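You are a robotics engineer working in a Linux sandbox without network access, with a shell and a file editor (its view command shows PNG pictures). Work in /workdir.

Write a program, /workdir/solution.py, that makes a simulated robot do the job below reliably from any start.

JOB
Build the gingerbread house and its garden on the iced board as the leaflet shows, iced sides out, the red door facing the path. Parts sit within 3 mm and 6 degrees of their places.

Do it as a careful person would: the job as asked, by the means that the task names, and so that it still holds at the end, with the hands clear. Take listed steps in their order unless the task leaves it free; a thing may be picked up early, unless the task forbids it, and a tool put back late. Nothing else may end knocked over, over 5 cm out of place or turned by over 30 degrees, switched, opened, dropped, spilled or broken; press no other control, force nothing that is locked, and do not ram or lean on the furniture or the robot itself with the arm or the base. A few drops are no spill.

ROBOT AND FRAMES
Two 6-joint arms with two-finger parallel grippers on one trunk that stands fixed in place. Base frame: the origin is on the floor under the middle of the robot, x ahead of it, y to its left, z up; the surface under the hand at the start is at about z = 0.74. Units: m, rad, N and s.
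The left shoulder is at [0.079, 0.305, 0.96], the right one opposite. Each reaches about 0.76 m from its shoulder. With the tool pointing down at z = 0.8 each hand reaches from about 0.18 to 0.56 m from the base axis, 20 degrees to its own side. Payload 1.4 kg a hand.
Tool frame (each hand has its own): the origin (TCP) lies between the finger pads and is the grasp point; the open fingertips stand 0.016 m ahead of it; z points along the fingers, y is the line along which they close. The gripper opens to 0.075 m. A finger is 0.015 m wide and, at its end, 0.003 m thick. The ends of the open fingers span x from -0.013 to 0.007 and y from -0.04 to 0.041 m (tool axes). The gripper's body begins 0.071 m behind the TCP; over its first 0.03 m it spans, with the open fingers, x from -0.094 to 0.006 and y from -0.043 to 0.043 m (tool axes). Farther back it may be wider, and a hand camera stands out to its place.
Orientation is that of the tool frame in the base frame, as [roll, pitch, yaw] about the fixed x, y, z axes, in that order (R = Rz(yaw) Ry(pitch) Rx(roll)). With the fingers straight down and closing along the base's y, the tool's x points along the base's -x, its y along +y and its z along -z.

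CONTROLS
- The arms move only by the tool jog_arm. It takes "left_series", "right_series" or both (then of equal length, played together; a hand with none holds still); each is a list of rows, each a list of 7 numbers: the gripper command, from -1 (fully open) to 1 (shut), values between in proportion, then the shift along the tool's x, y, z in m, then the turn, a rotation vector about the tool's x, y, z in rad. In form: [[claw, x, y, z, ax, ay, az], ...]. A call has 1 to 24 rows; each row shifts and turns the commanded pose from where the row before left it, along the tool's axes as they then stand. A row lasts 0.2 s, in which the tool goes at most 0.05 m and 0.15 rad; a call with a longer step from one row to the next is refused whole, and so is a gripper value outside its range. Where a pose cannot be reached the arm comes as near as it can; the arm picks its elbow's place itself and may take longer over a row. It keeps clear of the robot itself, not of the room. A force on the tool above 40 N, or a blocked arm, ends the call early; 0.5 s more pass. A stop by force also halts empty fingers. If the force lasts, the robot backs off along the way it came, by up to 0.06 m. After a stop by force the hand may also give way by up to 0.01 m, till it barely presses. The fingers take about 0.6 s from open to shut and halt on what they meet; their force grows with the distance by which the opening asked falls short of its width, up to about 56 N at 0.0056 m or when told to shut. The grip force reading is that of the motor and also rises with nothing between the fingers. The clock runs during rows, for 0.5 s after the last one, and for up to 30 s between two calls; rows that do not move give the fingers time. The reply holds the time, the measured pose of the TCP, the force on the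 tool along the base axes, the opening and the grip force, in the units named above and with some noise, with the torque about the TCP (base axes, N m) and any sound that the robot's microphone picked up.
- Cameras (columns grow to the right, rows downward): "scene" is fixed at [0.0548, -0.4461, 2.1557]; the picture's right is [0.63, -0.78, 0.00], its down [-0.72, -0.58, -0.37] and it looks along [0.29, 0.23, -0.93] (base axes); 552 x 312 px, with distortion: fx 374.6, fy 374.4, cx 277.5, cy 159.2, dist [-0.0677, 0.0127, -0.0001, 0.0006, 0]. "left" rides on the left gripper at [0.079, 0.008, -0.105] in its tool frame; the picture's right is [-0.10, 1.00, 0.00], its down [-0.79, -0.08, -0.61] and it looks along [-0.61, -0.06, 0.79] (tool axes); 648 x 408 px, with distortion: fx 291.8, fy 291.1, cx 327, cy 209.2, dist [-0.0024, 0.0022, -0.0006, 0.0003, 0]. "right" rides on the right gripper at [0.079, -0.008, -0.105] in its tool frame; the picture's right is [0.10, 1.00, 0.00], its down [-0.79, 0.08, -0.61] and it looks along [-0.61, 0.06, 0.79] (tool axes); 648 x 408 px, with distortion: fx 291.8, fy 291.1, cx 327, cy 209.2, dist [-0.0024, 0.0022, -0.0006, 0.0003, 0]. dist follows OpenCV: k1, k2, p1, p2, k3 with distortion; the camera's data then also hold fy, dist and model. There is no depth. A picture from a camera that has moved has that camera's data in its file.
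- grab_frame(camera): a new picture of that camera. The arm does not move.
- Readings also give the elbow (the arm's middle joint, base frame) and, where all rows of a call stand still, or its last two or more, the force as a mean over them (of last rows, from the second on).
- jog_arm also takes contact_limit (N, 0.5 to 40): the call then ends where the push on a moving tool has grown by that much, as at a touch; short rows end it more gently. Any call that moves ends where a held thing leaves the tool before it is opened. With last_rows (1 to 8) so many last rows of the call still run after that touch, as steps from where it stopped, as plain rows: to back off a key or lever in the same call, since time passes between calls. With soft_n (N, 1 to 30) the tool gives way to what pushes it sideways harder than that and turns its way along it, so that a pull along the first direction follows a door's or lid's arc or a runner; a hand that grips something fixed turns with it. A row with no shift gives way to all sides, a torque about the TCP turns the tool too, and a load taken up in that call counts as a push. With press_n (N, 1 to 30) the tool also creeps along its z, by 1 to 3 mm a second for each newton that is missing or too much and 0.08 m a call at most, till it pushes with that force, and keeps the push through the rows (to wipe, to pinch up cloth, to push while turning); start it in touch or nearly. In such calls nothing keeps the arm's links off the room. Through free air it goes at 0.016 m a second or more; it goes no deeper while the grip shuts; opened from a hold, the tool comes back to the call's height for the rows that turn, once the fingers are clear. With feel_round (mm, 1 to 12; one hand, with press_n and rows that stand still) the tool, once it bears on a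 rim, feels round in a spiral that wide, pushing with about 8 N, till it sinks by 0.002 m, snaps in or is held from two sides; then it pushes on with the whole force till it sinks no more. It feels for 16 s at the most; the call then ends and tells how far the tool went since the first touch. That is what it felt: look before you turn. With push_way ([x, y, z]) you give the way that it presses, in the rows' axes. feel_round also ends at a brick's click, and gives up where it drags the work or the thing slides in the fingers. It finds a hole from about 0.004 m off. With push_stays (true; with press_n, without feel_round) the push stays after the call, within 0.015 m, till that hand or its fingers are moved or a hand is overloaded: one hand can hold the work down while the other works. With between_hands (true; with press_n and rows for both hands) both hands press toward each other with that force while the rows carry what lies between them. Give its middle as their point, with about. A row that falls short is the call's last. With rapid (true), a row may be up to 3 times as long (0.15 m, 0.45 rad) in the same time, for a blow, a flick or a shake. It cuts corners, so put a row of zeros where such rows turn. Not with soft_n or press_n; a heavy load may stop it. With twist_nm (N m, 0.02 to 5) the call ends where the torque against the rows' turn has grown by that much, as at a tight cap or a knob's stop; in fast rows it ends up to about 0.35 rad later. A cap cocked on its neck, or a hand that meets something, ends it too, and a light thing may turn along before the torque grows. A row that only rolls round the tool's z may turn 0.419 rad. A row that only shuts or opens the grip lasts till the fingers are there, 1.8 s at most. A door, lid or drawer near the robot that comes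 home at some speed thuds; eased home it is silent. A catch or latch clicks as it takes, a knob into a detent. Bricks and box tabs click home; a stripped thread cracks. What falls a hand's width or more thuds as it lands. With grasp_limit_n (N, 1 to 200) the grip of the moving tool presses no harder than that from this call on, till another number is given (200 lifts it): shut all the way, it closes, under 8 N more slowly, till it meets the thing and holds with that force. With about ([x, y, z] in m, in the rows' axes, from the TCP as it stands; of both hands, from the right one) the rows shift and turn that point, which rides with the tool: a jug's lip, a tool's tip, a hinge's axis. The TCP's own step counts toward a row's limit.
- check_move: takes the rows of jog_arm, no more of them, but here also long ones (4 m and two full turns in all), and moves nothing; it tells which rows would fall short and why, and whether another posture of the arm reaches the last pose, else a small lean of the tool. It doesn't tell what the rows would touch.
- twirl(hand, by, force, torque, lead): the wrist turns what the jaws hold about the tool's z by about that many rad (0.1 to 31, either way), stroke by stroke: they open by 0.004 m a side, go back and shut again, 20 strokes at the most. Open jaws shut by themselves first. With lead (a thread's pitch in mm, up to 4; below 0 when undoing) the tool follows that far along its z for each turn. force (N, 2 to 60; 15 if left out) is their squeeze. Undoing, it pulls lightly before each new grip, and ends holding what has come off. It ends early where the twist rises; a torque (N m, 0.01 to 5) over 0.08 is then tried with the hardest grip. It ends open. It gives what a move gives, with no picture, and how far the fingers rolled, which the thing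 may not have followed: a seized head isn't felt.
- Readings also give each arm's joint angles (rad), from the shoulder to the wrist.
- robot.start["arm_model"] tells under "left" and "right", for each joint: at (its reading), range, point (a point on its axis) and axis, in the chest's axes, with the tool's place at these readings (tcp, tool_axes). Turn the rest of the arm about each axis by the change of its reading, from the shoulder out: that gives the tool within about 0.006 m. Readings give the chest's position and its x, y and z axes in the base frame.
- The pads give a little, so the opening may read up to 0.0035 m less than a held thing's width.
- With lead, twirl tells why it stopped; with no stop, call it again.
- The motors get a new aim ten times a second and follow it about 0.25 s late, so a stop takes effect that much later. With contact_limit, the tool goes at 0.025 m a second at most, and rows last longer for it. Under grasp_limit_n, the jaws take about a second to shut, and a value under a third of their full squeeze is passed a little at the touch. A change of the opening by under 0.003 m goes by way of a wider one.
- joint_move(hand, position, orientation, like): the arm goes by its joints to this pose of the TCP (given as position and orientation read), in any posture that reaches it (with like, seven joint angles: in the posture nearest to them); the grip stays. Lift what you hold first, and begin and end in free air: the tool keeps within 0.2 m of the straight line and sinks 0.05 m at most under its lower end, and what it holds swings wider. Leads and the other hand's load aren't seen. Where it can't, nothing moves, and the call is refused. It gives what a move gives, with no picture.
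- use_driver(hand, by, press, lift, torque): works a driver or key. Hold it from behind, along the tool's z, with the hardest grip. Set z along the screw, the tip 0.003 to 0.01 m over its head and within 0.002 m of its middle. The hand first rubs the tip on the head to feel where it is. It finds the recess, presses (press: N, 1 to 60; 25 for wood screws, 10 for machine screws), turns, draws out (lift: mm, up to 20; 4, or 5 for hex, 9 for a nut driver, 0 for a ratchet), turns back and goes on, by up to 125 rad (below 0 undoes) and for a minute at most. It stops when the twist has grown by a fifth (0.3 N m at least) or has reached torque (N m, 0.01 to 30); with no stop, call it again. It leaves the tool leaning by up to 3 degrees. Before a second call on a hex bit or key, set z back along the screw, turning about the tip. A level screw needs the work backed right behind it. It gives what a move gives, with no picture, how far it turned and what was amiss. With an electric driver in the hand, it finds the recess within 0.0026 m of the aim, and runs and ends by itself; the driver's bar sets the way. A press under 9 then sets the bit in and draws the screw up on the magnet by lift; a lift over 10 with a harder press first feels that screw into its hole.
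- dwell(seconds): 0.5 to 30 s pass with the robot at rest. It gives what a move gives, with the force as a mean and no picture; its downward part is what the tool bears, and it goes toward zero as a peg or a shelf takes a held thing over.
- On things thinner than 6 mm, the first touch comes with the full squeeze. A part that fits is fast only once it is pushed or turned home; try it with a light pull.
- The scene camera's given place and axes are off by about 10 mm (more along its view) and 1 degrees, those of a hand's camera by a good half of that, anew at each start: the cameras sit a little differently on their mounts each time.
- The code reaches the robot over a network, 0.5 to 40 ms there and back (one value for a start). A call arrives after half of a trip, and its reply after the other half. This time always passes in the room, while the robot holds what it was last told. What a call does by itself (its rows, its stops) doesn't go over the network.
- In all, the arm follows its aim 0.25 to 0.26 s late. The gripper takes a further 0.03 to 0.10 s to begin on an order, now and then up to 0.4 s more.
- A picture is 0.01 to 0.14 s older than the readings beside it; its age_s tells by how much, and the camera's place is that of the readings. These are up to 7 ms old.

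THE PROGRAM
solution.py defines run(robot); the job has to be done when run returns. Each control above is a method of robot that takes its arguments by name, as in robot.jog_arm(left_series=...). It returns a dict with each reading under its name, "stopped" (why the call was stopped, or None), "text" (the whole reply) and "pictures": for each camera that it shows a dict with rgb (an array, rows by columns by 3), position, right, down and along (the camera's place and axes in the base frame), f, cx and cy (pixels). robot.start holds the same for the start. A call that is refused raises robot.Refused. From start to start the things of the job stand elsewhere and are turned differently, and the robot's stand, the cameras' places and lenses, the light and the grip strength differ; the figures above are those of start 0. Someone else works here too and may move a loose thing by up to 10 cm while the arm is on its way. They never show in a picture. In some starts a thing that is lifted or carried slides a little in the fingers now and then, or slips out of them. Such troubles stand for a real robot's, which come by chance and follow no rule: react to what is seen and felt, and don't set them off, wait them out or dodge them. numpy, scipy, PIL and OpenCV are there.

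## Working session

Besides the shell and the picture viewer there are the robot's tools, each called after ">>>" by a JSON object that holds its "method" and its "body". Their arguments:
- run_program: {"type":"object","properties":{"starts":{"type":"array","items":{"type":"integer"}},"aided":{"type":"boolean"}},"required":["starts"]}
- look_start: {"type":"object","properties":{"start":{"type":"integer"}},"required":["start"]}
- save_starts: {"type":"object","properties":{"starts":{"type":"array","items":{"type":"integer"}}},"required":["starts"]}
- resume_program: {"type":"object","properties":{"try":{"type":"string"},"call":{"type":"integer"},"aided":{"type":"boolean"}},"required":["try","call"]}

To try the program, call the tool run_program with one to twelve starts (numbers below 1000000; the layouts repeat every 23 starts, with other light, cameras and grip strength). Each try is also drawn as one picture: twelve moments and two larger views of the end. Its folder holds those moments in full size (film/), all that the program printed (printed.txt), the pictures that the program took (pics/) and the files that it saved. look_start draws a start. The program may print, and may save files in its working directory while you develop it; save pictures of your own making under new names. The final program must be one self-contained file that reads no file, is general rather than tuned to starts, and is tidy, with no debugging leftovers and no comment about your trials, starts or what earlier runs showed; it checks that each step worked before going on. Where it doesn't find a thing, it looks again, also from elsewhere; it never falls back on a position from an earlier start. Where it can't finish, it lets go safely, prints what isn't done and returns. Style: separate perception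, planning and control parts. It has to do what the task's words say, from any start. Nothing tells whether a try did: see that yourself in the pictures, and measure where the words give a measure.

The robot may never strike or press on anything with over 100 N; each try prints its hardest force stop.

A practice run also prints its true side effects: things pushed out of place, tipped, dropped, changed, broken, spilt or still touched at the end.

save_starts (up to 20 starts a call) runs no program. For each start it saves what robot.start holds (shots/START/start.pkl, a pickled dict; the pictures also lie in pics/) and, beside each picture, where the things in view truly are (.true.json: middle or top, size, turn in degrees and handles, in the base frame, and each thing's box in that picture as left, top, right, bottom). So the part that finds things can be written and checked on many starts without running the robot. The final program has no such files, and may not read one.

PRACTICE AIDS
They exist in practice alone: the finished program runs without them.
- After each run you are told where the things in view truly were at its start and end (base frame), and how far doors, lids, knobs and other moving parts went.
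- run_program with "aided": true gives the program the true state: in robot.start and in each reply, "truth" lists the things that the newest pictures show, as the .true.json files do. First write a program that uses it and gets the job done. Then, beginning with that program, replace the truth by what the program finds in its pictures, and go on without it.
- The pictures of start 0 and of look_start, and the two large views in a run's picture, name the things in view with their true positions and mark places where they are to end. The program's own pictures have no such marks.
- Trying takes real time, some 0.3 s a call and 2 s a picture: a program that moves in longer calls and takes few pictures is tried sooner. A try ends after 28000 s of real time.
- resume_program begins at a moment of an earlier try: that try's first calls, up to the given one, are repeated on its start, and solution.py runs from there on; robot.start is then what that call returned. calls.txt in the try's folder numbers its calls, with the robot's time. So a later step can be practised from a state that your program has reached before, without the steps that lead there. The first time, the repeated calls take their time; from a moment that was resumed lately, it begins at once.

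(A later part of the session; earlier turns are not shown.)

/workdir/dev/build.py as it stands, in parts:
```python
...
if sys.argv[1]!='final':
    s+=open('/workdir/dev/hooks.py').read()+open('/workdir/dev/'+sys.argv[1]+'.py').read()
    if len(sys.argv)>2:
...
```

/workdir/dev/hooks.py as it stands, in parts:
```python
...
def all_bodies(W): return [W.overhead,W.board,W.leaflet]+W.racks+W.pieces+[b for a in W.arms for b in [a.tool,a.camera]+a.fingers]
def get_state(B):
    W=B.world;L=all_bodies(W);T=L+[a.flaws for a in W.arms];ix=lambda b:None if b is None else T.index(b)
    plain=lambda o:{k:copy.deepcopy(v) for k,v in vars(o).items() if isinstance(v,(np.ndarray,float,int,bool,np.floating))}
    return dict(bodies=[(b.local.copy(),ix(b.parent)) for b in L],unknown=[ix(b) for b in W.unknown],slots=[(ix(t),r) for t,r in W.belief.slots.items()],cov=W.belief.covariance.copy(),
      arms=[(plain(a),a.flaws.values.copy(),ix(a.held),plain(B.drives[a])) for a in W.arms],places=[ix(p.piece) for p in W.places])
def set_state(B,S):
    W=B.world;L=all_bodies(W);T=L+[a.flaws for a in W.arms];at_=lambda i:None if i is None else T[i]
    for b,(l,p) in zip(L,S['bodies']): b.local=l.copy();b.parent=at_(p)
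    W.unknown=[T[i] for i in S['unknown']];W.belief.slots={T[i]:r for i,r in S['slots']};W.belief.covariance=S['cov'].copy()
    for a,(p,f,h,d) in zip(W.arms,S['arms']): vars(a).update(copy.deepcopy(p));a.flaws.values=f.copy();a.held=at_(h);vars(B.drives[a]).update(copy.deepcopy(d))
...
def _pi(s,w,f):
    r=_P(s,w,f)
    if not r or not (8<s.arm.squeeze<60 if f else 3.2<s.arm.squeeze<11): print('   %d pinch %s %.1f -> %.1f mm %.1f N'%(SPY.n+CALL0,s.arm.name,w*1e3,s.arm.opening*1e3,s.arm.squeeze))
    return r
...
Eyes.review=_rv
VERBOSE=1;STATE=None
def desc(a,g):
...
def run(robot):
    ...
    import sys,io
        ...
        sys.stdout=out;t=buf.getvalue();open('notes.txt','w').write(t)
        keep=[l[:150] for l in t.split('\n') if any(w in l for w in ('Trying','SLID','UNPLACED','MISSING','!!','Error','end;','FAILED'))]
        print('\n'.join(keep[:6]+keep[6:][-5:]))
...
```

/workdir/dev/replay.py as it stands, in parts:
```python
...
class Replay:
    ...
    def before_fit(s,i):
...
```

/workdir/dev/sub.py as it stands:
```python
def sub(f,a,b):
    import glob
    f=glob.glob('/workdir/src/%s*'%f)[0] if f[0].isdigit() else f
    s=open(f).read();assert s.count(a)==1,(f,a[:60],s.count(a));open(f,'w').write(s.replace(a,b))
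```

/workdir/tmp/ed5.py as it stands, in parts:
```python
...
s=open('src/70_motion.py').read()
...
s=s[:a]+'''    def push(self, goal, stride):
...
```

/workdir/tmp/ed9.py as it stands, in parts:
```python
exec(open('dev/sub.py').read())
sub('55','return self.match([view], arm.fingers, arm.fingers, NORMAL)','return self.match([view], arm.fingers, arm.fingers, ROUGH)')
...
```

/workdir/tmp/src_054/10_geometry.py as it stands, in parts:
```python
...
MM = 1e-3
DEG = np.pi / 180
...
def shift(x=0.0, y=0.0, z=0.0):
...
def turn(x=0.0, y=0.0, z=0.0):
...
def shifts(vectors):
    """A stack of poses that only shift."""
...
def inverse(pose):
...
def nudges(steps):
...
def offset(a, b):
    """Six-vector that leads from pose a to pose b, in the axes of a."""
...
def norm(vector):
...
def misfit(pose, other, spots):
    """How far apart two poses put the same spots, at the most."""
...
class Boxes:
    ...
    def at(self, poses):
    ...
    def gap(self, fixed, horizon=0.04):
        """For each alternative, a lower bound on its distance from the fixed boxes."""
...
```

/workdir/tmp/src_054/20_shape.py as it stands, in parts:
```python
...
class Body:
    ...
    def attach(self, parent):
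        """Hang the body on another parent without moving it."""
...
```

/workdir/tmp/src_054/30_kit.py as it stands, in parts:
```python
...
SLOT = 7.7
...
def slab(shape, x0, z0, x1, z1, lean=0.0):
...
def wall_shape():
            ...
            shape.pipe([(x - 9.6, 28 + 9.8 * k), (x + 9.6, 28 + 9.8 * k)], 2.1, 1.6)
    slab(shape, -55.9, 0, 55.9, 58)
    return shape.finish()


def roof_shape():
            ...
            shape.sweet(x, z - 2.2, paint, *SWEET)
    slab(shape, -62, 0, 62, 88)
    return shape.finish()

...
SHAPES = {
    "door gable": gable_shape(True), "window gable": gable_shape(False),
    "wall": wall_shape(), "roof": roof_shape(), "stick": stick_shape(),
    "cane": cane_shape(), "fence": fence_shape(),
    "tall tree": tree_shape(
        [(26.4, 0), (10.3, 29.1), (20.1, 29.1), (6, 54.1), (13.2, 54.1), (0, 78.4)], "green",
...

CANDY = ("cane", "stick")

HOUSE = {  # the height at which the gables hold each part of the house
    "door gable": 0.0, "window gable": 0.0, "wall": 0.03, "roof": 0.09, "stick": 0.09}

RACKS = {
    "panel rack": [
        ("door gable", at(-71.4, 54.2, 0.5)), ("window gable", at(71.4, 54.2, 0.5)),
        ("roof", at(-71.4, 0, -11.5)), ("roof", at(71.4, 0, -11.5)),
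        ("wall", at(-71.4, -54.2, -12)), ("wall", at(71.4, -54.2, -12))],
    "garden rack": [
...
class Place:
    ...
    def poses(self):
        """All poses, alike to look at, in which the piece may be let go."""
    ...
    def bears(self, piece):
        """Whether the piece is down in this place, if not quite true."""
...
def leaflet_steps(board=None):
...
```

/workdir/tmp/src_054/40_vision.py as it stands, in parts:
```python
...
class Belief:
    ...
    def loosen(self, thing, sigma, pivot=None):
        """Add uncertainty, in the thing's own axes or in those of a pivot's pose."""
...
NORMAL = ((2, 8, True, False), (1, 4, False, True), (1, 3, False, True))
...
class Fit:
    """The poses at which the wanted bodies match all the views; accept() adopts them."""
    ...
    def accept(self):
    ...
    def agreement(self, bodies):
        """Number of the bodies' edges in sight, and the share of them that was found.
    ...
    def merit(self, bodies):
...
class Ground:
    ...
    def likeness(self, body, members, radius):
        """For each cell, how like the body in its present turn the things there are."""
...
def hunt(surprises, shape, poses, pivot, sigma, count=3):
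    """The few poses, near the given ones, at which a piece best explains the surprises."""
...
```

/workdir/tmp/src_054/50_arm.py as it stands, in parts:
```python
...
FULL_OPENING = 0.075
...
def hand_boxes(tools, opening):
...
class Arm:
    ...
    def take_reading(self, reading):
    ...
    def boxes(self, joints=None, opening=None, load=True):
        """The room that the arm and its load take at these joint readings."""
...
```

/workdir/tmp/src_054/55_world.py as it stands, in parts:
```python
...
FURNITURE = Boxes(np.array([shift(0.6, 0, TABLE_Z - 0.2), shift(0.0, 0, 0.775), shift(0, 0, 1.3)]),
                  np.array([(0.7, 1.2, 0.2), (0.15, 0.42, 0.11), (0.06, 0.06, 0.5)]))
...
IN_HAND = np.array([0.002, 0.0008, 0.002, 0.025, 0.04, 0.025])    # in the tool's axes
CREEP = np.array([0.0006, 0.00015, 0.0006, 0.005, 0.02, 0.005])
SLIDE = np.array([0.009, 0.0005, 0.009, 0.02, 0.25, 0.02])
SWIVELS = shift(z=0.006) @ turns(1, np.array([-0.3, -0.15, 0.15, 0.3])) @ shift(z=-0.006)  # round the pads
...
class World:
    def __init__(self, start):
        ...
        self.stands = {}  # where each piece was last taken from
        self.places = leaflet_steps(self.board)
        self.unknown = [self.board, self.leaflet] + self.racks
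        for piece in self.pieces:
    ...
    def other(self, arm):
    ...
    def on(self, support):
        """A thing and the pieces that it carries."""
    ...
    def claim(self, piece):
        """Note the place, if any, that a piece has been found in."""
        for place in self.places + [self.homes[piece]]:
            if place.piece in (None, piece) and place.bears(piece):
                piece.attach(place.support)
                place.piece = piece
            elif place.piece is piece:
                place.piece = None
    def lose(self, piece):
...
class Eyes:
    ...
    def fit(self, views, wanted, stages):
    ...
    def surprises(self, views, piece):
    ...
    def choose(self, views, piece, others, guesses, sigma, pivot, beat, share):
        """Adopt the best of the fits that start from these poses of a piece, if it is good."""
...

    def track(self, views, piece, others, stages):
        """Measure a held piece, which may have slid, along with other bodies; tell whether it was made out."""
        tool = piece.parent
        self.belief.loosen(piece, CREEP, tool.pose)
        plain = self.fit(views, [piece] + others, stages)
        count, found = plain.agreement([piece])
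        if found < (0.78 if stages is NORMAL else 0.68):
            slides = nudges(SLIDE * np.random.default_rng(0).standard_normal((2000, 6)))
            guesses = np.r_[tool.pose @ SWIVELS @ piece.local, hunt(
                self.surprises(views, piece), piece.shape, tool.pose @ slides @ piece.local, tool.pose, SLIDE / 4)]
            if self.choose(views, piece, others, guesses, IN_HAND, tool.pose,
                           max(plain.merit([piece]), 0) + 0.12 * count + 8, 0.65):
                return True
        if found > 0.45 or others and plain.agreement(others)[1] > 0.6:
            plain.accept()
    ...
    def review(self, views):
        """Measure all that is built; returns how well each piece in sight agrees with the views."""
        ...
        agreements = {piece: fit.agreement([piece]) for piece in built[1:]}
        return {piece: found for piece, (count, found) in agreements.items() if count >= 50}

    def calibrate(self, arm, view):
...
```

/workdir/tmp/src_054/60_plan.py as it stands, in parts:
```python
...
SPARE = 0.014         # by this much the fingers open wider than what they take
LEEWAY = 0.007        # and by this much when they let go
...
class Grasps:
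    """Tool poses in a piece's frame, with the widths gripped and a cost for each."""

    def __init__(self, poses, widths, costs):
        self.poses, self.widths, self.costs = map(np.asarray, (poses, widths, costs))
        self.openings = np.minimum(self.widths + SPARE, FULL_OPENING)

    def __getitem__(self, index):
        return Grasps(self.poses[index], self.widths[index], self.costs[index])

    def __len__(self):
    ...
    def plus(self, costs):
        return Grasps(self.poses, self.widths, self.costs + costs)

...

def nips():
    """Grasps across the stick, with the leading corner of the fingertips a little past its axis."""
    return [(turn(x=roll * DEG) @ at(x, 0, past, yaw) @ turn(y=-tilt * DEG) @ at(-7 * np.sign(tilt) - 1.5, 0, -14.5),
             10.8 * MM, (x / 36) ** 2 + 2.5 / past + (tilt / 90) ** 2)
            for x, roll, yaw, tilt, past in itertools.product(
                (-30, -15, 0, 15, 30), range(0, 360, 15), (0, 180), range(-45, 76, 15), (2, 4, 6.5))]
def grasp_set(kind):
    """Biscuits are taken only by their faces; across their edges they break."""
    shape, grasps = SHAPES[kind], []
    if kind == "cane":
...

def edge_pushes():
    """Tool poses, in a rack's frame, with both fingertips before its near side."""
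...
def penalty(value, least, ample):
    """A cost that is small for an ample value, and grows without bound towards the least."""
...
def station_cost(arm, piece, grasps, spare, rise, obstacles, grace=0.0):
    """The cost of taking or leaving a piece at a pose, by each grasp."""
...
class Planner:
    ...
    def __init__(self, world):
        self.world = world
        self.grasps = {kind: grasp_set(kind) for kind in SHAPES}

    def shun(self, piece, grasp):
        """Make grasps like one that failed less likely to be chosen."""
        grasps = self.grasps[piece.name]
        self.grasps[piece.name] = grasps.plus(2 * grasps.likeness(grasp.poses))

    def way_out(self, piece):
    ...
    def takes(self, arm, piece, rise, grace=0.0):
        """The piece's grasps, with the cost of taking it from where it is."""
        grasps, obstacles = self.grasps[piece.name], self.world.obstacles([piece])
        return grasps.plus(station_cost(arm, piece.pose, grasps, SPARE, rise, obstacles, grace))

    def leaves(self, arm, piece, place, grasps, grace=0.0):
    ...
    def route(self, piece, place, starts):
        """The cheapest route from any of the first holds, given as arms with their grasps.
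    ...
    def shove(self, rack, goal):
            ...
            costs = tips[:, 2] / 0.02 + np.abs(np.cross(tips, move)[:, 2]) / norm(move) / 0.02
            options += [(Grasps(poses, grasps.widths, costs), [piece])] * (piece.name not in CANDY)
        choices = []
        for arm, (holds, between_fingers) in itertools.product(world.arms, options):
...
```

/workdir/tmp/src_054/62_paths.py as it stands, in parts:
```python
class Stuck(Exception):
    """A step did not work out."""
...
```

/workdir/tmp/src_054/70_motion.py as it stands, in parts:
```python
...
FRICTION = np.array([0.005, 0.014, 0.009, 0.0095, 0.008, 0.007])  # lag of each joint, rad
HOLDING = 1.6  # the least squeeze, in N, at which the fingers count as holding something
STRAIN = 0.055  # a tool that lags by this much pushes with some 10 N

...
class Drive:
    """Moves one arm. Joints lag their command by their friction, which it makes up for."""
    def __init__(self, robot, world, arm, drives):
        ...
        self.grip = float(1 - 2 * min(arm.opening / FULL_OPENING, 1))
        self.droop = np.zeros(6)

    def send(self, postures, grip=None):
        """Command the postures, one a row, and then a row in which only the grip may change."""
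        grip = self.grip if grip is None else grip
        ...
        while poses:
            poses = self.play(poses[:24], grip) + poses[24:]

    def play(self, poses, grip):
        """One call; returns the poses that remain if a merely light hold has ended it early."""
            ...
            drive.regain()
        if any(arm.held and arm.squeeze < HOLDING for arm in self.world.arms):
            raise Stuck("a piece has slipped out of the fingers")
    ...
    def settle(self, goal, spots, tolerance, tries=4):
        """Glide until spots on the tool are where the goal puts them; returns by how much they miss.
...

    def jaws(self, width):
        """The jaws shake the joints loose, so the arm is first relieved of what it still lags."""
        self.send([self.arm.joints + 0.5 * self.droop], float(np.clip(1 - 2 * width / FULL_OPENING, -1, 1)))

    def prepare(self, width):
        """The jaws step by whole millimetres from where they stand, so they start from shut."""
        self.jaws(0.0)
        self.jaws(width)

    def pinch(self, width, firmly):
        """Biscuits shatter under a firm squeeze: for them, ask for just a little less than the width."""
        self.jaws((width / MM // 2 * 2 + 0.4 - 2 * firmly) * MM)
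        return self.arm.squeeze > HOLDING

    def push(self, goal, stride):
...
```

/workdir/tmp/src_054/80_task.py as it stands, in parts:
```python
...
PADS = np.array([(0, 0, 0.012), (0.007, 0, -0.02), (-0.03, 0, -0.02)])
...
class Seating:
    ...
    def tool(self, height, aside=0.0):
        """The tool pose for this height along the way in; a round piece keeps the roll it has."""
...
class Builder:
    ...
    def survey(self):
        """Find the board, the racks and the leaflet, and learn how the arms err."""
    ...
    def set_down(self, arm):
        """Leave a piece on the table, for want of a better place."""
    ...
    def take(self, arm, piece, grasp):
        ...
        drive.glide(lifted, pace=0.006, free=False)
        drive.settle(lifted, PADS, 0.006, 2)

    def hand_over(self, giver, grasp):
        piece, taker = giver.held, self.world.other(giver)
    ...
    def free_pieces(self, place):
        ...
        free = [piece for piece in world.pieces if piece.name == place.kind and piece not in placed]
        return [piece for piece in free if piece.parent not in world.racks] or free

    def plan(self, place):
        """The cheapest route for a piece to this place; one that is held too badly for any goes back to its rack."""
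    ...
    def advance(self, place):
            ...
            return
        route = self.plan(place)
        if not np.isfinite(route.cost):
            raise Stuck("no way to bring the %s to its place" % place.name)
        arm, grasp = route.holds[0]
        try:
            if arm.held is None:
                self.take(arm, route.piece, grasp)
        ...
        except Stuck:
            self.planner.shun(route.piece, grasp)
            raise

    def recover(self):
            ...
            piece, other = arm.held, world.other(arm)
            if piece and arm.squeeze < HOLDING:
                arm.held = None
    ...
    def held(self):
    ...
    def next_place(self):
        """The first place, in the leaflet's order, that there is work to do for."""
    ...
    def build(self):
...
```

```bash
cd /workdir && grep -l grasp_limit dev/*.py tmp/*.py 2>/dev/null; grep -n "grasp_limit" dev/x*.py | cut -c1-260; sed -n 100,158p src/10_geometry.py; sed -n 92,103p src/20_shape.py; sed -n 145,216p src/20_shape.py; sed -n 55,68p src/50_arm.py; sed -n 92,116p src/50_arm.py; sed -n 160,198p src/50_arm.py
```

```text
dev/x5.py
tmp/w1.py
dev/x5.py:4:        r=SPY.jog_arm(left_series=[[1-ask/37.5,0,0,0,0,0,0]],grasp_limit_n=limit)
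    return np.arctan2(pose[1, 0], pose[0, 0])


def norm(vector):
    return float(np.linalg.norm(vector))


def misfit(pose, other, spots):
    """How far apart two poses put the same spots, at the most."""
    return np.linalg.norm(apply(pose, spots) - apply(other, spots), axis=-1).max()


class Boxes:
    """Oriented boxes; leading axes of the poses stand for alternatives."""

    def __init__(self, poses, halves):
        self.poses, self.halves = poses, halves

    def at(self, poses):
        return Boxes(np.asarray(poses)[..., None, :, :] @ self.poses, self.halves)

    @staticmethod
    def join(parts):
        return Boxes(np.concatenate([part.poses for part in parts], axis=-3),
                     np.concatenate([part.halves for part in parts]))

    def gap(self, fixed, horizon=0.04):
        """For each alternative, a lower bound on its distance from the fixed boxes."""
        poses = self.poses.reshape(-1, len(self.halves), 4, 4)
        into = inverse(fixed.poses)
        gaps = np.full(len(poses), horizon)
        for first in range(0, len(poses), 200):
            part = poses[first:first + 200]
            centres = (part[..., 3] @ into[:, :3].reshape(-1, 4).T).reshape(part.shape[:2] + (-1, 3))
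            outside = np.maximum(np.abs(centres) - fixed.halves, 0)
            reach = (np.linalg.norm(self.halves, axis=1) + horizon)[:, None]
            case, own, other = np.nonzero(np.einsum("...i,...i", outside, outside) < reach ** 2)
            np.minimum.at(gaps, first + case, separation(
                centres[case, own, other], into[other, :3, :3] @ part[case, own, :3, :3],
                self.halves[own], fixed.halves[other], horizon))
        return gaps.reshape(self.poses.shape[:-3])


def separation(centres, axes, halves, fixed_halves, horizon):
    """Widest gap along any separating axis, between boxes and boxes at the origin."""
    sizes = np.abs(axes)
    gaps = np.maximum(
        np.abs(centres) - fixed_halves - np.einsum("nij,nj->ni", sizes, halves),
        np.abs(np.einsum("nij,ni->nj", axes, centres)) - halves
        - np.einsum("nij,ni->nj", sizes, fixed_halves)).max(axis=1, initial=-1)
    near = gaps < horizon
    axes = axes[near]
    ways = np.cross(np.eye(3)[None, :, None], axes.transpose(0, 2, 1)[:, None]).reshape(-1, 9, 3)
    ways /= np.maximum(np.linalg.norm(ways, axis=2, keepdims=True), 1e-9)
    skew = (np.abs(ways @ centres[near, :, None]) - np.abs(ways) @ fixed_halves[near, :, None]
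            - np.abs(ways @ axes) @ halves[near, :, None])
    skew[np.abs(ways).sum(axis=2) < 0.5] = -1
    gaps[near] = np.maximum(gaps[near], skew[..., 0].max(axis=1, initial=-1))
    return gaps
        if solid:
            self.block(low, high)

    def block(self, low, high, lean=0.0):
        """A box to keep clear of, leaning about the y axis."""
        low, high = np.array(low) * MM, np.array(high) * MM
        self.blocks.append((turn(y=lean) @ frame((low + high) / 2), (high - low) / 2))

    def panel(self, outline, holes=()):
        """A biscuit that stands in the x-z plane; its iced side faces -y."""
        self.loops = loops = [anticlockwise(outline)] + [anticlockwise(h)[::-1] for h in holes]
        for loop in loops:
    def finish(self):
        """Pack the faces into arrays."""
        starts, ends, owners, normals, centres = [], [], [], [], []
        for index, (loops, _) in enumerate(self.faces):
            for loop in loops:
                starts.append(loop)
                ends.append(np.roll(loop, -1, axis=0))
                owners.append(np.full(len(loop), index))
            normal = np.cross(loops[0], np.roll(loops[0], -1, axis=0)).sum(axis=0)
            normals.append(normal / (norm(normal) + 1e-15))
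            centres.append(loops[0].mean(axis=0))
        self.starts, self.ends = np.concatenate(starts), np.concatenate(ends)
        self.owners = np.concatenate(owners)
        self.normals, self.centres = np.array(normals), np.array(centres)
        self.boxes = Boxes(*map(np.array, zip(*self.blocks)))
        self.corners = np.array(list(itertools.product(*zip(self.starts.min(axis=0), self.starts.max(axis=0)))))
        self.middle = self.corners.mean(axis=0)
        self.paints = np.array([list(PAINT).index(paint) for _, paint in self.faces])
        return self


def lying(outline, z):
    return np.c_[outline, np.full(len(outline), float(z))]


def standing(outline, y):
    return np.c_[outline[:, 0], np.full(len(outline), float(y)), outline[:, 1]]


class Body:
    """A thing in a tree of poses."""

    def __init__(self, name, shape=None, parent=None, local=None):
        self.name, self.shape, self.parent = name, shape, parent
        self.local = np.eye(4) if local is None else local

    @property
    def pose(self):
        return self.local if self.parent is None else self.parent.pose @ self.local

    @property
    def middle(self):
        return apply(self.pose, self.shape.middle)

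    def put(self, pose):
        self.local = pose if self.parent is None else inverse(self.parent.pose) @ pose

    def rides_on(self, other):
        return self is other or (self.parent is not None and self.parent.rides_on(other))

    def boxes(self):
        return self.shape.boxes.at(self.pose)

    @contextlib.contextmanager
    def supposed(self, pose):
        """For a while, the body counts as being at this pose."""
        before = self.local
        self.put(pose)
        try:
            yield
        finally:
            self.local = before

    def move(self, step):
        self.local = self.local @ nudge(step)

    def attach(self, parent):
        """Hang the body on another parent without moving it."""
        pose = self.pose
        self.parent = parent
        self.put(pose)

    return np.minimum(np.minimum(limits, straight), 1.3 - np.abs(joints[..., 4] - np.pi / 2))


def finger_frames(opening):
    return [shifts(np.multiply.outer(0.5 * opening, (0, side, 0))) for side in (1, -1)]


def finger_boxes(tools, opening):
    return Boxes.join([finger.boxes.at(tools @ local) for finger, local in zip(FINGERS, finger_frames(opening))])


def hand_boxes(tools, opening):
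    return Boxes.join([PALM.boxes.at(tools), finger_boxes(tools, opening)])

class Arm:
    """One arm's readings, and the estimate of its true tool and camera."""

    BACKLASH = 0.003

    def __init__(self, name, start, belief):
        self.name, self.side, self.belief = name, SIDES[name], belief
        self.foot = shift(0.06, 0.3 * self.side, 0.96)
        read = read_tool(start, name)
        self.mount = inverse(read) @ read_camera(start["pictures"][name])
        self.joints = self.read_joints(read)
        self.slack_side = np.zeros(6)
        self.flaws = Flaws()
        self.tool = Body(name + " hand", PALM, local=read)
        self.camera = Body(name + " camera", parent=self.tool, local=self.mount)
        self.fingers = [Body(name + " finger", shape, self.tool) for shape in FINGERS]
        self.links = [Body(name + " link", shape) for shape in LINKS]
        self.sight = View(start["pictures"][name], self.camera, [])
        self.held = None
        belief.doubt(self.flaws, Flaws.SIGMA)
        belief.doubt(self.camera, (0.003, 0.003, 0.005, 0.007, 0.007, 0.007))
        belief.doubt(self.tool, np.zeros(6))
        self.follow(read, memory=0.0)
        self.take_reading(start)

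                            np.c_[new - memory * old, memory * np.eye(6)], noise)

    def take_reading(self, reading):
        self.follow(read_tool(reading, self.name))
        self.angles = list(reading[self.name + "_joint angles"])
        self.opening = reading[self.name + "_grip_width"]
        self.squeeze = reading[self.name + "_finger_force"]
        for finger, local in zip(self.fingers, finger_frames(self.opening)):
            finger.local = local

    def take_picture(self, picture):
        self.follow(read_camera(picture) @ inverse(self.mount))

    def bodies(self):
        for link, pose in zip(self.links, self.frames(self.joints)):
            link.local = pose
        return [self.tool] + self.fingers + self.links

    @contextlib.contextmanager
    def supposed(self, joints):
        """For a while, the arm counts as standing at these joint readings."""
        before = self.joints, self.tool.local
        self.joints, self.tool.local = joints, self.frames(joints)[-1]
        try:
            yield
        finally:
            self.joints, self.tool.local = before

    def link_boxes(self, joints):
        return Boxes.join([link.boxes.at(pose) for link, pose in zip(LINKS, self.frames(joints))])

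    def boxes(self, joints=None, opening=None, load=True):
        """The room that the arm and its load take at these joint readings."""
        joints = self.joints if joints is None else joints
        tools = self.frames(joints)[-1]
        parts = [self.link_boxes(joints), hand_boxes(tools, self.opening if opening is None else opening)]
        if load and self.held:
            parts.append(self.held.shape.boxes.at(tools @ self.held.local))
        return Boxes.join(parts)
```

```bash
cd /workdir && cat dev/x5.py && cat tmp/w1.py | head -30 && cat dev/lib.py && diff -rq src tmp/src_054
```

```text
def main(B):
    W=B.world;B.survey();arm=W.arms[0];D=B.drives[arm];rng=np.random.default_rng(1)
    def cmd(ask,limit):
        r=SPY.jog_arm(left_series=[[1-ask/37.5,0,0,0,0,0,0]],grasp_limit_n=limit)
        for a in W.arms: a.take_reading(r)
        D.grip=1-ask/37.5
        return r['left_grip_width']*1e3,r['left_finger_force'],'crash' in r['text']
    for p,ask,lim in ((W.pieces[0],65.4,8.5),(W.pieces[1],65.4,8.5)):
        G=B.planner.takes(arm,p,np.array([0,0,0.025]));G=G[G.widths>0.06]
        if not np.isfinite(G.costs.min()): print('Trying none');continue
        g=G[G.costs.argmin()]
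        def pinch(w):
            out=[];D.jaws(0.075)
            for k in range(24):
                x=cmd(ask,lim);out.append('%.0f'%x[1]+('X' if x[2] else ''))
                cmd(75,lim)
                if x[2]: break
                if k%4==3: B.sees(arm,p,FINE)
                D.settle(p.pose@g.poses@shifts(rng.uniform(-1,1,3)*(0.001,0.001,0.0015)),PADS,0.0005,1);D.jaws(0.075)
            cmd(75,200)
            print('Trying ask',ask,' '.join(out));return False
        D.pinch=pinch
        with contextlib.suppress(Stuck): B.grip(arm,p,g)
VERBOSE=0
exec(open('/workdir/dev/replay.py').read())
np.set_printoptions(precision=2)
for s in (23,34,26,47,50):
    R=Replay('042_start%d'%s);log=R.L['log']
    cs=[i+1 for i,(n,kw,k) in enumerate(log) if 'grasp_limit_n' in kw]
    firsts=[c for c in cs if c-3 not in cs and c-2 not in cs]
    for call,name in zip(firsts,('door gable','window gable')):
        i=max(k for k,f in enumerate(R.L['fits']) if f['views'][0][0]<call)
        F=R.fit(i);a=R.W.arms[0];p=next(q for q in R.W.pieces if q.name==name)
        c0=max(v[0] for v in R.L['fits'][i]['views'])
        out=[]
        for c in range(c0,call+12):
            k=R.reply(c)
            if 'left_position' in k: a.take_reading(k)
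            if c in(call-1,call+3):
                T=inverse(p.pose)@a.tool.pose
                tab=apply(inverse(T),np.array([(33.5,0,90.5)])*1e-3)[0]*1e3
                out.append('tcp %s tab(x,z) %s'%(T[:3,3]*1e3,tab[[0,2]]))
        broke=any('crash' in log[c][2]['text'] for c in range(call-1,min(call+20,len(log))))
        print(s,name[:4],'BROKE' if broke else 'ok   ','z',T[:3,2],'y',T[:3,1]*100,*out,'slope gap %.1f'%(finger_boxes(T,0.067).gap(Boxes(p.shape.boxes.poses[:3],p.shape.boxes.halves[:3]))*1e3))
import glob as _g,pickle,json,time,sys
import os
if os.path.exists("/workdir/tmp/a.png"): os.remove("/workdir/tmp/a.png")
for _f in sorted(_g.glob('/workdir/src/*.py')): exec(compile(open(_f).read(),_f,'exec'))
np.set_printoptions(precision=3,suppress=True,linewidth=170)
sys.path.insert(0,'/workdir/tmp')
from mont import mont
def overlay(e,s=2):
    v=e.view;I=cv2.resize(np.clip(v.photo,0,255).astype(np.uint8)[:,:,::-1],None,fx=s,fy=s,interpolation=cv2.INTER_CUBIC)
    for p,o in zip(e.pixels,e.found() if len(e.pixels) else []):
        q=(p+.5)*s*e.shrink-.5
        cv2.circle(I,(int(q[0]*8),int(q[1]*8)),int(3*s),(0,255,0) if o else (255,0,255),-1,cv2.LINE_AA,3)
    return np.ascontiguousarray(I[::-1,::-1]) if v.size[0]>600 else I
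def synth(v,learn=True):
    I=np.clip(Drawing(v,1).paint(v.photo,learn),0,255).astype(np.uint8)[:,:,::-1]
    return np.ascontiguousarray(I[::-1,::-1] if v.size[0]>600 else I)
def start_of(n): return pickle.load(open(f'/workdir/shots/{n}/start.pkl','rb'))
def truth_of(n):
    T={}
    for f in _g.glob(f'/workdir/shots/{n}/pics/*.true.json'):
        for t in json.load(open(f))['things']:
            for k,m in (('iced house board','board'),('wall panel rack','panel rack'),('garden piece rack','garden rack')):
                if t['name']==k: T[m]=(t['centre'][0],t['centre'][1],t['yaw'])
    return T
```

```bash
cd /workdir && cat > tmp/e1.py <<'EOF'
exec(open('dev/sub.py').read())
# --- kit: notches and holes
sub('30','''    slab(shape, -55.9, 0, 55.9, 58)
''','''    for part in ((-55.9, 31.5, 55.9, 58), (-35.6, 0, 35.6, 31.5), (-55.9, 0, -44.9, 31.5), (44.9, 0, 55.9, 31.5)):
        slab(shape, *part)
''')
sub('30','''    slab(shape, -62, 0, 62, 88)
''','''    for part in ((-62, 0, 62, 49.2), (-62, 65.6, 62, 88), (-35.2, 0, 35.2, 88), (-62, 0, -45.3, 88), (45.3, 0, 62, 88)):
        slab(shape, *part)
''')
sub('30','''CANDY = ("cane", "stick")
''','''CANDY = ("cane", "stick")

SPANS = {  # where a piece that lies flat has two opposite edges: x, z, width, direction, and whether a notch is tight
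    "gable": [(0, -7, 50, 0, False)] + [span for k in (-1, 1) for span in (
        (52.45 * k, 42, 10.7, 0, True), (26.9 * k, 91.5, 12.7, -45 * k, False))],
    "wall": [(x, 29, 58, 90, False) for x in (-22, 0, 22)] + [(50.4 * k, 16, 11, 0, True) for k in (-1, 1)],
    "roof": [(0, 57.4, 70.4, 0, True)] + [(53.65 * k, 57.4, 16.7, 0, True) for k in (-1, 1)],
    "tree": [(0, -7, 16, 0, False)], "fence": [(0, 12, 60, 0, False), (0, -7, 36, 0, False)],
    "cane": [(0, z, 7.7, 0, False) for z in (0, 12, 24, 36)], "stick": []}
''')
# --- arm
sub('50','''    def take_picture(self, picture):''','''    def grips(self, width):
        return self.squeeze > HOLDING and self.opening > width - 0.005

    def has_dropped(self):
        return self.held is not None and not self.grips(self.width)

    def take_picture(self, picture):''')
sub('70','''HOLDING = 1.6  # the least squeeze, in N, at which the fingers count as holding something
''','''GENTLE, UNLIMITED = 8.0, 200.0  # limits on the squeeze, N
''')
sub('70','''        self.droop = np.zeros(6)

    def send(self, postures, grip=None):''','''        self.droop = np.zeros(6)
        self.limit = UNLIMITED

    def send(self, postures, grip=None, **options):''')
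sub('70','self.play(poses[:24], grip) +','self.play(poses[:24], grip, options) +')
sub('70','def play(self, poses, grip):','def play(self, poses, grip, options):')
sub('70','''rows})
''','''rows}, **options)
''')
sub('70','any(arm.held and arm.squeeze < HOLDING for arm in self.world.arms)','any(arm.has_dropped() for arm in self.world.arms)')
sub('70','''    def jaws(self, width):
        """The jaws shake the joints loose, so the arm is first relieved of what it still lags."""
        self.send([self.arm.joints + 0.5 * self.droop], float(np.clip(1 - 2 * width / FULL_OPENING, -1, 1)))
''','''    def jaws(self, width, limit=None):
        """The jaws shake the joints loose, so the arm is first relieved of what it still lags."""
        options = {} if limit in (None, self.limit) else {"grasp_limit_n": limit}
        self.limit = limit or self.limit
        self.send([self.arm.joints + 0.5 * self.droop], float(np.clip(1 - 2 * width / FULL_OPENING, -1, 1)), **options)
''')
sub('70','''        self.jaws(0.0)
        self.jaws(width)''','''        self.jaws(0.0, UNLIMITED)
        self.jaws(width)''')
sub('70','''        """Biscuits shatter under a firm squeeze: for them, ask for just a little less than the width."""
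        self.jaws((width / MM // 2 * 2 + 0.4 - 2 * firmly) * MM)
        return self.arm.squeeze > HOLDING
''','''        """Biscuits shatter under a firm squeeze: on their faces, ask for just a little less than the width,
        and across their edges have the force limited."""
        if firmly or width < SLOT * MM:
            self.jaws((width / MM // 2 * 2 + 0.4 - 2 * firmly) * MM)
        else:
            self.jaws(0.0, GENTLE)
        return self.arm.grips(width)
''')
sub('80','if piece and arm.squeeze < HOLDING:','if arm.has_dropped():')
# --- plan
sub('60','''    """Tool poses in a piece's frame, with the widths gripped and a cost for each."""

    def __init__(self, poses, widths, costs):
        self.poses, self.widths, self.costs = map(np.asarray, (poses, widths, costs))
        self.openings = np.minimum(self.widths + SPARE, FULL_OPENING)

    def __getitem__(self, index):
        return Grasps(self.poses[index], self.widths[index], self.costs[index])
''','''    """Tool poses in a piece's frame, with the widths gripped, a cost for each and the openings to come with."""

    def __init__(self, poses, widths, costs, openings=None):
        self.poses, self.widths, self.costs = map(np.asarray, (poses, widths, costs))
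        self.openings = np.minimum(self.widths + SPARE if openings is None else openings, FULL_OPENING)

    def __getitem__(self, index):
        return Grasps(self.poses[index], self.widths[index], self.costs[index], self.openings[index])

    def __iter__(self):
        return (self[index] for index in range(len(self)))
''')
sub('60','''    def __iter__(self):
        return (self[index] for index in range(len(self)))
''','''    def __add__(self, other):
        return Grasps(*map(np.concatenate, zip(vars(self).values(), vars(other).values())))
''')
sub('60','return Grasps(self.poses, self.widths, self.costs + costs)','return Grasps(self.poses, self.widths, self.costs + costs, self.openings)')
sub('60','''def nips():
    """Grasps across the stick, with the leading corner of the fingertips a little past its axis."""
    return [(turn(x=roll * DEG) @ at(x, 0, past, yaw) @ turn(y=-tilt * DEG) @ at(-7 * np.sign(tilt) - 1.5, 0, -14.5),
             10.8 * MM, (x / 36) ** 2 + 2.5 / past + (tilt / 90) ** 2)
''','''def on_tiptoe(tilt):
    """The tool pose, tilted by so many degrees, that has the leading corner of the fingertips at the origin."""
    return turn(y=-tilt * DEG) @ at(-7 * np.sign(tilt) - 1.5, 0, -14.5)


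def nips():
    """Grasps across the stick, with the fingertips a little past its axis."""
    return [(turn(x=roll * DEG) @ at(x, 0, past, yaw) @ on_tiptoe(tilt),
             10.8 * MM, (x / 36) ** 2 + 2.5 / past + (tilt / 90) ** 2)
''')
sub('60','''    """Biscuits are taken only by their faces; across their edges they break."""
''','''    """The grasps for everyday use; biscuits are safest taken by their faces."""
''')
sub('60','''def edge_pushes():''','''def stray_set(kind):
    """The usual grasps, and those across the edges of a piece that lies flat, with the fingertips just off the ground."""
    grasps = grasp_set(kind)
    for x, z, width, direction, tight in SPANS[kind.split()[-1]]:
        span = at(x, 0, z) @ turn(y=-direction * DEG) @ turn(x=90 * DEG) @ turn(z=90 * DEG)
        holds = Grasps(*zip(*[
            (span @ turn(y=face * DEG) @ at(0, 0, 2.0, yaw) @ at(aside + 6 * np.sign(tilt) - tilt / 7.5, 0)
             @ on_tiptoe(tilt), width * MM, 1 + (tilt / 35) ** 2 + (aside / 4) ** 2, width * MM + (LEEWAY if tight else SPARE))
            for face, yaw, tilt, aside in itertools.product((0, 180), (0, 180), range(-30, 46, 15), range(-4, 5, 2))]))
        gaps = hand_boxes(holds.poses, holds.openings).gap(SHAPES[kind].boxes)
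        grasps += holds.plus(penalty(gaps, 0.0, 0.002))[gaps > 0.0005]
    return grasps


def edge_pushes():''')
sub('60','''        self.grasps = {kind: grasp_set(kind) for kind in SHAPES}
''','''        self.grasps = {kind: grasp_set(kind) for kind in SHAPES}
        self.stray_grasps = {kind: self.grasps[kind] + edge_holds(kind) if kind != "stick" else self.grasps[kind]
                             for kind in SHAPES}
''')
sub('60','''def stray_set(kind):
    """The usual grasps, and those across the edges of a piece that lies flat, with the fingertips just off the ground."""
    grasps = grasp_set(kind)
''','''def with_edge_holds(kind, grasps):
    """These grasps, and those across the edges of a piece that lies flat, with the fingertips just off the ground."""
''')
sub('60','''{kind: self.grasps[kind] + edge_holds(kind) if kind != "stick" else self.grasps[kind]
                             for kind in SHAPES}''','''{kind: with_edge_holds(kind, grasps) for kind, grasps in self.grasps.items()}''')
sub('60','''        grasps = self.grasps[piece.name]
        self.grasps[piece.name] = grasps.plus(2 * grasps.likeness(grasp.poses))
''','''        for sets in (self.grasps, self.stray_grasps):
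            sets[piece.name] = sets[piece.name].plus(2 * sets[piece.name].likeness(grasp.poses))
''')
sub('60','''        grasps, obstacles = self.grasps[piece.name], self.world.obstacles([piece])
        return grasps.plus(station_cost(arm, piece.pose, grasps, SPARE, rise, obstacles, grace))
''','''        grasps = (self.stray_grasps if piece in self.world.strays else self.grasps)[piece.name]
        afloat, obstacles = piece.boxes().gap(FURNITURE), self.world.obstacles([piece])
        pose = shift(z=-afloat) @ piece.pose if piece in self.world.strays and afloat < 0.005 else piece.pose
        return grasps.plus(station_cost(arm, pose, grasps, SPARE, rise, obstacles, grace))
''')
sub('60','''[piece])] * (piece.name not in CANDY)''','''[piece])] * (
                piece.name not in CANDY and piece not in world.strays)''')
# --- world
sub('55','''        self.places = leaflet_steps(self.board)
''','''        self.strays = set()  # the pieces that are neither in a place nor in a hand
        self.places = leaflet_steps(self.board)
''')
sub('55','''        """Note the place, if any, that a piece has been found in."""
        for place in self.places + [self.homes[piece]]:
            if place.piece in (None, piece) and place.bears(piece):
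                piece.attach(place.support)
                place.piece = piece
''','''        """Note the place that a piece has been found in, or else what it has come to rest on."""
        self.strays.add(piece)
        for support in self.racks + [self.board]:
            if piece.boxes().gap(support.boxes()) < 0.004:
                piece.attach(support)
        for place in self.places + [self.homes[piece]]:
            if place.piece in (None, piece) and place.bears(piece):
                self.strays.discard(piece)
                place.piece = piece
                piece.attach(place.support)
''')
sub('55','''        tool = piece.parent
        self.belief.loosen(piece, CREEP, tool.pose)
        plain = self.fit(views, [piece] + others, stages)
        count, found = plain.agreement([piece])
        if found < (0.78 if stages is NORMAL else 0.68):
            slides = nudges(SLIDE * np.random.default_rng(0).standard_normal((2000, 6)))
            guesses = np.r_[tool.pose @ SWIVELS @ piece.local, hunt(
                self.surprises(views, piece), piece.shape, tool.pose @ slides @ piece.local, tool.pose, SLIDE / 4)]
            if self.choose(views, piece, others, guesses, IN_HAND, tool.pose,
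                           max(plain.merit([piece]), 0) + 0.12 * count + 8, 0.65):
                return True
''','''        tool = piece.parent.pose
        self.belief.loosen(piece, CREEP, tool)
        plain = self.fit(views, [piece] + others, stages)
        count, found = plain.agreement([piece])
        if found < (0.78 if stages is NORMAL else 0.68) and self.has_slid(views, piece, others, plain, tool):
            return True
''')
sub('55','''    def track(self, views''','''    def has_slid(self, views, piece, others, plain, pivot):
        """Look for a piece elsewhere in its plane, and adopt a pose that does clearly better than the plain fit."""
        local = inverse(pivot) @ piece.pose
        slides = nudges(SLIDE * np.random.default_rng(0).standard_normal((2000, 6)))
        guesses = np.r_[pivot @ SWIVELS @ local,
                        hunt(self.surprises(views, piece), piece.shape, pivot @ slides @ local, pivot, SLIDE / 4)]
        beat = max(plain.merit([piece]), 0) + 0.12 * plain.agreement([piece])[0] + 8
        return self.choose(views, piece, others, guesses, IN_HAND, pivot, beat, 0.65)

    def track(self, views''')
sub('55','''        return {piece: found for piece, (count, found) in agreements.items() if count >= 50}
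''','''        shares = {piece: found for piece, (count, found) in agreements.items() if count >= 50}
        for piece, share in shares.items():
            if share < 0.72 and self.has_slid(views, piece, [], fit, piece.pose @ shifts(piece.shape.middle)):
                shares[piece] = 0.72
        return shares
''')
# --- task
sub('80','''        drive.settle(lifted, PADS, 0.006, 2)
''','''        drive.settle(lifted, PADS, 0.006, 2)
        world.strays.discard(piece)
''')
sub('80','if piece.parent not in world.racks] or free','if piece in world.strays or piece.parent not in world.racks] or free')
sub('80','''        route = self.plan(place)
        if not np.isfinite(route.cost):
            raise Stuck("no way to bring the %s to its place" % place.name)
        arm, grasp = route.holds[0]
        try:
            if arm.held is None:''','''        route, grasp = self.plan(place), None
        try:
            if not np.isfinite(route.cost):
                raise Stuck("no way to bring the %s to its place" % place.name)
            arm, grasp = route.holds[0]
            if arm.held is None:''')
sub('80','''            self.planner.shun(route.piece, grasp)
            raise''','''            if grasp is not None:
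                self.planner.shun(route.piece, grasp)
            if route.piece in self.world.strays and not self.held():
                self.world.lose(route.piece)
            raise''')
EOF
python3 tmp/e1.py && grep -n "FULL_OPENING =" src/*.py && sed -n 1,16p src/50_arm.py
```

```text
src/50_arm.py:11:FULL_OPENING = 0.075


# ============================================================================
# The arms: kinematics, and where they truly are for what they read
# ============================================================================

SIDES = {"left": 1, "right": -1}
JOINT_LOW = np.array([-2.58, -1.535, 0.035, -1.535, 0.035, -2.059])
JOINT_HIGH = np.array([3.019, 2.059, 3.054, 1.535, 3.106, 2.059])
UPPER_ARM, FOREARM, FOREARM_BEND = 0.264, np.hypot(0.245, 0.06), np.arctan2(0.06, 0.245)
FULL_OPENING = 0.075
PALM, FINGERS = palm_shape(), [finger_shape(1), finger_shape(-1)]
LINKS = link_shapes()
WAKE = wake_shape()
```

```bash
cd /workdir && cat > tmp/e2.py <<'EOF'
exec(open('dev/sub.py').read())
sub('50','''FULL_OPENING = 0.075
''','''FULL_OPENING = 0.075
HOLDING = 1.6  # the least squeeze, in N, at which the fingers count as holding something
''')
sub('60','''        return Grasps(*map(np.concatenate, zip(vars(self).values(), vars(other).values())))
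''','''        return Grasps(np.r_[self.poses, other.poses], np.r_[self.widths, other.widths],
                      np.r_[self.costs, other.costs], np.r_[self.openings, other.openings])
''')
EOF
python3 tmp/e2.py; cat tmp/y3.py; ls -d runs/05[0-3]* | tr '\n' ' '; cat dev/layouts.py | head -30
cat > tmp/t1.py <<'EOF'
exec(open('/workdir/dev/lib.py').read())
t=time.time()
for kind in SHAPES:
    g=grasp_set(kind);s=with_edge_holds(kind,g);e=s[np.arange(len(g),len(s))]
    print(kind,len(g),len(e),{round(w*1e3,1):(int((e.widths==w).sum()),round(e.costs[e.widths==w].min(),1)) for w in set(e.widths)})
    if len(e):
        b=e[e.costs.argmin()];print('   ',b.poses[:3,3]*1e3,b.poses[:3,1],b.poses[:3,2],b.openings)
print(time.time()-t)
EOF
python3 tmp/t1.py
```

```text
exec(open('/workdir/dev/replay.py').read())
run=sys.argv[1];R=Replay(run);W=R.W;out=[];last=None
for i,f in enumerate(R.L['fits']):
    S=f['state']
    if f['wanted'][0]==1 and len(f['wanted'])>1 and f['stages']==NORMAL and all(a[2] is None for a in S['arms']):
        V,wanted,st=R.before_fit(i);F=Fit(W.belief,V,wanted,st)
        new=[p for p in wanted[1:] if last is None or p not in last];last=wanted
        out+=[(run,i,p.name,p in new,len(V),*F.agreement([p])) for p in wanted]
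pickle.dump(out,open('tmp/y3_%s.pkl'%run,'wb'))
runs/050_start24 runs/050_start30 runs/051_start1 runs/051_start11 runs/051_start12 runs/051_start13 runs/051_start16 runs/051_start17 runs/051_start19 runs/051_start2 runs/051_start3 runs/051_start5 runs/051_start7 runs/051_start8 runs/052_start2 runs/052_start34 runs/053_start69 runs/053_start70 runs/053_start73 runs/053_start75 runs/053_start78 runs/053_start80 runs/053_start83 runs/053_start84 runs/053_start85 runs/053_start87 runs/053_start90 runs/053_start91 BOARDS={}
def true_world(n):
    st=start_of(n);W=World(st);T=truth_of(n);F=pickle.load(open('/workdir/tmp/found_all.pkl','rb'))[n]
    for r in W.racks: x,y,a=T[r.name];r.local=shift(x,y,RACK_Z)@turn(z=a*DEG)
    err=np.mean([F[r.name][:2,3]-r.local[:2,3] for r in W.racks if r.name in F],axis=0)
    if 'board' in T: b=T['board'][:2]
    else:
        b=F['board'][:2,3]-err if 'board' in F else np.array([0.555,-0.05])
        b=(0.505+round((b[0]-0.505)/0.05)*0.05,round(b[1]/0.05)*0.05)
    W.board.local=shift(*b,BOARD_Z)@FACING
    W.unknown=[]
    if 'leaflet' in F: W.leaflet.local=shift(*(-err),0)@F['leaflet']
    else: W.unknown=[W.leaflet]
    return W
door gable 2848 176 {np.float64(50.0): (32, np.float64(1.5)), np.float64(10.7): (76, np.float64(2.3)), np.float64(12.7): (68, np.float64(1.4))}
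    [29.375 12.5   93.975] [ 0.707 -0.    -0.707] [ 0. -1.  0.] 0.0267
window gable 2848 176 {np.float64(50.0): (32, np.float64(1.5)), np.float64(10.7): (76, np.float64(2.3)), np.float64(12.7): (68, np.float64(1.4))}
    [29.375 12.5   93.975] [ 0.707 -0.    -0.707] [ 0. -1.  0.] 0.0267
wall 2406 440 {np.float64(58.0): (360, np.float64(1.0)), np.float64(11.0): (80, np.float64(2.7))}
    [-20.5  12.5  29. ] [-0.  0. -1.] [-0. -1.  0.] 0.07200000000000001
roof 3180 24 {np.float64(70.4): (8, np.float64(3.3)), np.float64(16.7): (16, np.float64(3.3))}
    [-53.65  -14.263  61.643] [ 1. -0.  0.] [ 0.     0.707 -0.707] 0.0237
stick 6480 0 {}
cane 757 440 {np.float64(7.7): (440, np.float64(1.0))}
    [-0.  12.5 -1.5] [-1.  0.  0.] [ 0. -1.  0.] 0.0217
fence 1340 152 {np.float64(60.0): (120, np.float64(1.0)), np.float64(36.0): (32, np.float64(1.5))}
    [-0.  12.5 10.5] [-1.  0.  0.] [ 0. -1.  0.] 0.074
tall tree 1410 32 {np.float64(16.0): (32, np.float64(1.5))}
    [ -0.   12.5 -10.5] [-1.  0.  0.] [ 0. -1.  0.] 0.03
small tree 1008 32 {np.float64(16.0): (32, np.float64(1.5))}
    [ -0.   12.5 -10.5] [-1.  0.  0.] [ 0. -1.  0.] 0.03
3.916231632232666
```

```bash
cd /workdir && cat > dev/x10.py <<'EOF'

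LIMIT=1080
def main(B):
    W=B.world;seed=int(abs(SPY.start['left_position'][0])*1e4+abs(SPY.start['right_position'][1])*1e6);rng=np.random.default_rng(seed)
    B.survey();B.survey=lambda:None
    mode=seed%3
    if mode==2: W.places[:]=[W.places[i] for i in 7+rng.permutation(6)]
    p={0:(1,1,.5,.5,.5,.5,.5),1:(0,0,.8,.8,1,1,1),2:(1,)*6}[mode]
    when={pl:(rng.integers(0,75) if rng.random()<q else 10**6) for pl,q in zip(W.places,p)}
    rows=collections.Counter();P=Drive.play;DROPS=[]
    def play(s,poses,grip,options):
        arm=s.arm;pl=B.next_place()
        if arm.held and pl in when and not W.other(arm).held and grip==s.grip and not SEAT[0] and arm.held not in W.strays and CARRY[0]:
            left=when[pl]-rows[pl];rows[pl]+=len(poses)
            if left<len(poses):
                del when[pl];P(s,poses[:max(left,1)],grip,{});piece=arm.held;m=piece.middle
                z=[0.]*6;o=max(grip-0.3,-1)
                r=SPY.jog_arm(**{arm.name+'_series':[[o]+z]*4});crash='crash' in r['text']
                r=SPY.jog_arm(**{arm.name+'_series':[[grip]+z]})
                for a in W.arms: a.take_reading(r)
                print('\nDROP call %d %s from %s %s'%(SPY.n,piece.name,np.round(m,3),'CRASH' if crash or 'crash' in r['text'] else ''))
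                if arm.has_dropped(): raise Stuck('a piece has slipped out of the fingers')
                return poses[max(left,1):]
        return P(s,poses,grip,options)
    Drive.play=play
    CARRY=[False]
    def carrying(cls,name):
        f=getattr(cls,name)
        def g(*a,**k):
            CARRY[0]=True
            try: return f(*a,**k)
            finally: CARRY[0]=False
        setattr(cls,name,g)
    carrying(Drive,'travel');carrying(Drive,'settle')
    S=Builder.search
    def search(s,piece):
        S(s,piece);print('FOUND call %d %s at %s ny %.2f on %s %s'%(SPY.n,piece.name,np.round(piece.middle,4),piece.pose[2,1],piece.parent and piece.parent.name,'stray' if piece in W.strays else 'seated'))
    Builder.search=search
    ST=Builder.step
    def step(s,place):
        if time.time()-T0>LIMIT and not B.held(): raise TimeoutError
        return ST(s,place)
    Builder.step=step
    try:
        while True:
            B.build();pl=B.next_place()
            if pl is None: break
            print('FAILED',pl.name)
            for a in W.arms:
                if a.held: B.set_down(a)
            for q in list(W.pieces):
                if q in W.unknown: W.pieces.remove(q);W.pieces_gone=q;raise TimeoutError
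            gone=[q for q in W.places if q.piece is None and (q.kind==pl.kind or q.kind in HOUSE and pl.kind in HOUSE)]
            W.places[:]=[q for q in W.places if q not in gone]
            for q in W.places: when.setdefault(q,rng.integers(0,75)) if q.piece is None else 0
    except TimeoutError: pass
VERBOSE=0
EOF
sed -i "s/for q in list(W.pieces):/for q in W.pieces:/; s/W.pieces.remove(q);W.pieces_gone=q;raise TimeoutError/raise TimeoutError/" dev/x10.py
python3 - <<'EOF'
exec(open('/workdir/dev/sub.py').read())
sub('/workdir/dev/hooks.py',"unknown=[ix(b) for b in W.unknown],","unknown=[ix(b) for b in W.unknown],strays=[ix(b) for b in W.strays],")
sub('/workdir/dev/hooks.py',"W.unknown=[T[i] for i in S['unknown']];","W.unknown=[T[i] for i in S['unknown']];W.strays={T[i] for i in S.get('strays',[])};")
sub('/workdir/dev/hooks.py',"('Trying','SLID','UNPLACED','MISSING','!!','Error','end;','FAILED')","KEEP")
sub('/workdir/dev/hooks.py',"VERBOSE=1;STATE=None","VERBOSE=1;STATE=None;KEEP=('Trying','SLID','UNPLACED','MISSING','!!','Error','end;','FAILED')")
sub('/workdir/dev/hooks.py',"if not r or not (8<s.arm.squeeze<60 if f else 3.2<s.arm.squeeze<11):","if not r or w>0.007 and not f or not (8<s.arm.squeeze<60 if f else 3.2<s.arm.squeeze<11):")
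EOF
echo "KEEP=('Error','end;')" >> dev/x10.py
python3 dev/build.py x10
cat > tmp/t2.py <<'EOF'
exec(open('/workdir/dev/replay.py').read())
for run in sys.argv[1:]:
    R=Replay(run);W=R.W;E=R.B.eyes;last=[];L=all_bodies(W)
    for i,f in enumerate(R.L['fits']):
        S=f['state']
        if f['wanted'][0]==1 and len(f['wanted'])>1 and f['stages']==NORMAL and all(a[2] is None for a in S['arms']):
            V,wanted,st=R.before_fit(i);new=[p for p in wanted[1:] if p not in last];last=wanted
            F=Fit(W.belief,V,wanted,st);F.accept();ref={p:p.local for p in wanted[1:]}
            R.before_fit(i);sh=E.review(V)
            for p,s in sh.items():
                d=offset(ref[p],p.local)
                if s==0.72 or norm(d[:3])>0.002: print('FP',run,i,p.name,'%.2f'%F.agreement([p])[1],np.round(d*1e3,1),flush=True)
            print('N',run,i,len(sh),flush=True)
            for p in new:
                if p in sh and p.name!='stick':
                    R.before_fit(i);p.local=ref[p]@(shift(0.002,0,-0.006)@turn(y=0.28*(-1)**i) if p.name=='fence' else shift(z=-0.006))
                    s=E.review(V).get(p,-1);print('TP',run,i,p.name,'%.2f'%s,'%.1f'%(1e3*misfit(ref[p],p.local,p.shape.corners)),flush=True)
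EOF
(OMP_NUM_THREADS=1 nohup python3 tmp/t2.py 053_start69 053_start70 053_start73 053_start75 053_start78 053_start80 > tmp/t2a.txt 2>&1 &) ; (OMP_NUM_THREADS=1 nohup python3 tmp/t2.py 053_start83 053_start84 053_start85 053_start87 053_start90 053_start91 > tmp/t2b.txt 2>&1 &); sleep 45; cat tmp/t2a.txt | head
```

```text
3288 lines
N 053_start69 42 1
TP 053_start69 42 window gable 0.72 0.3
N 053_start69 75 2
TP 053_start69 75 door gable 0.93 0.9
N 053_start69 82 3
TP 053_start69 82 wall 0.72 0.7
N 053_start69 99 4
TP 053_start69 99 wall 0.62 5.0
N 053_start69 100 3
N 053_start69 101 4
```

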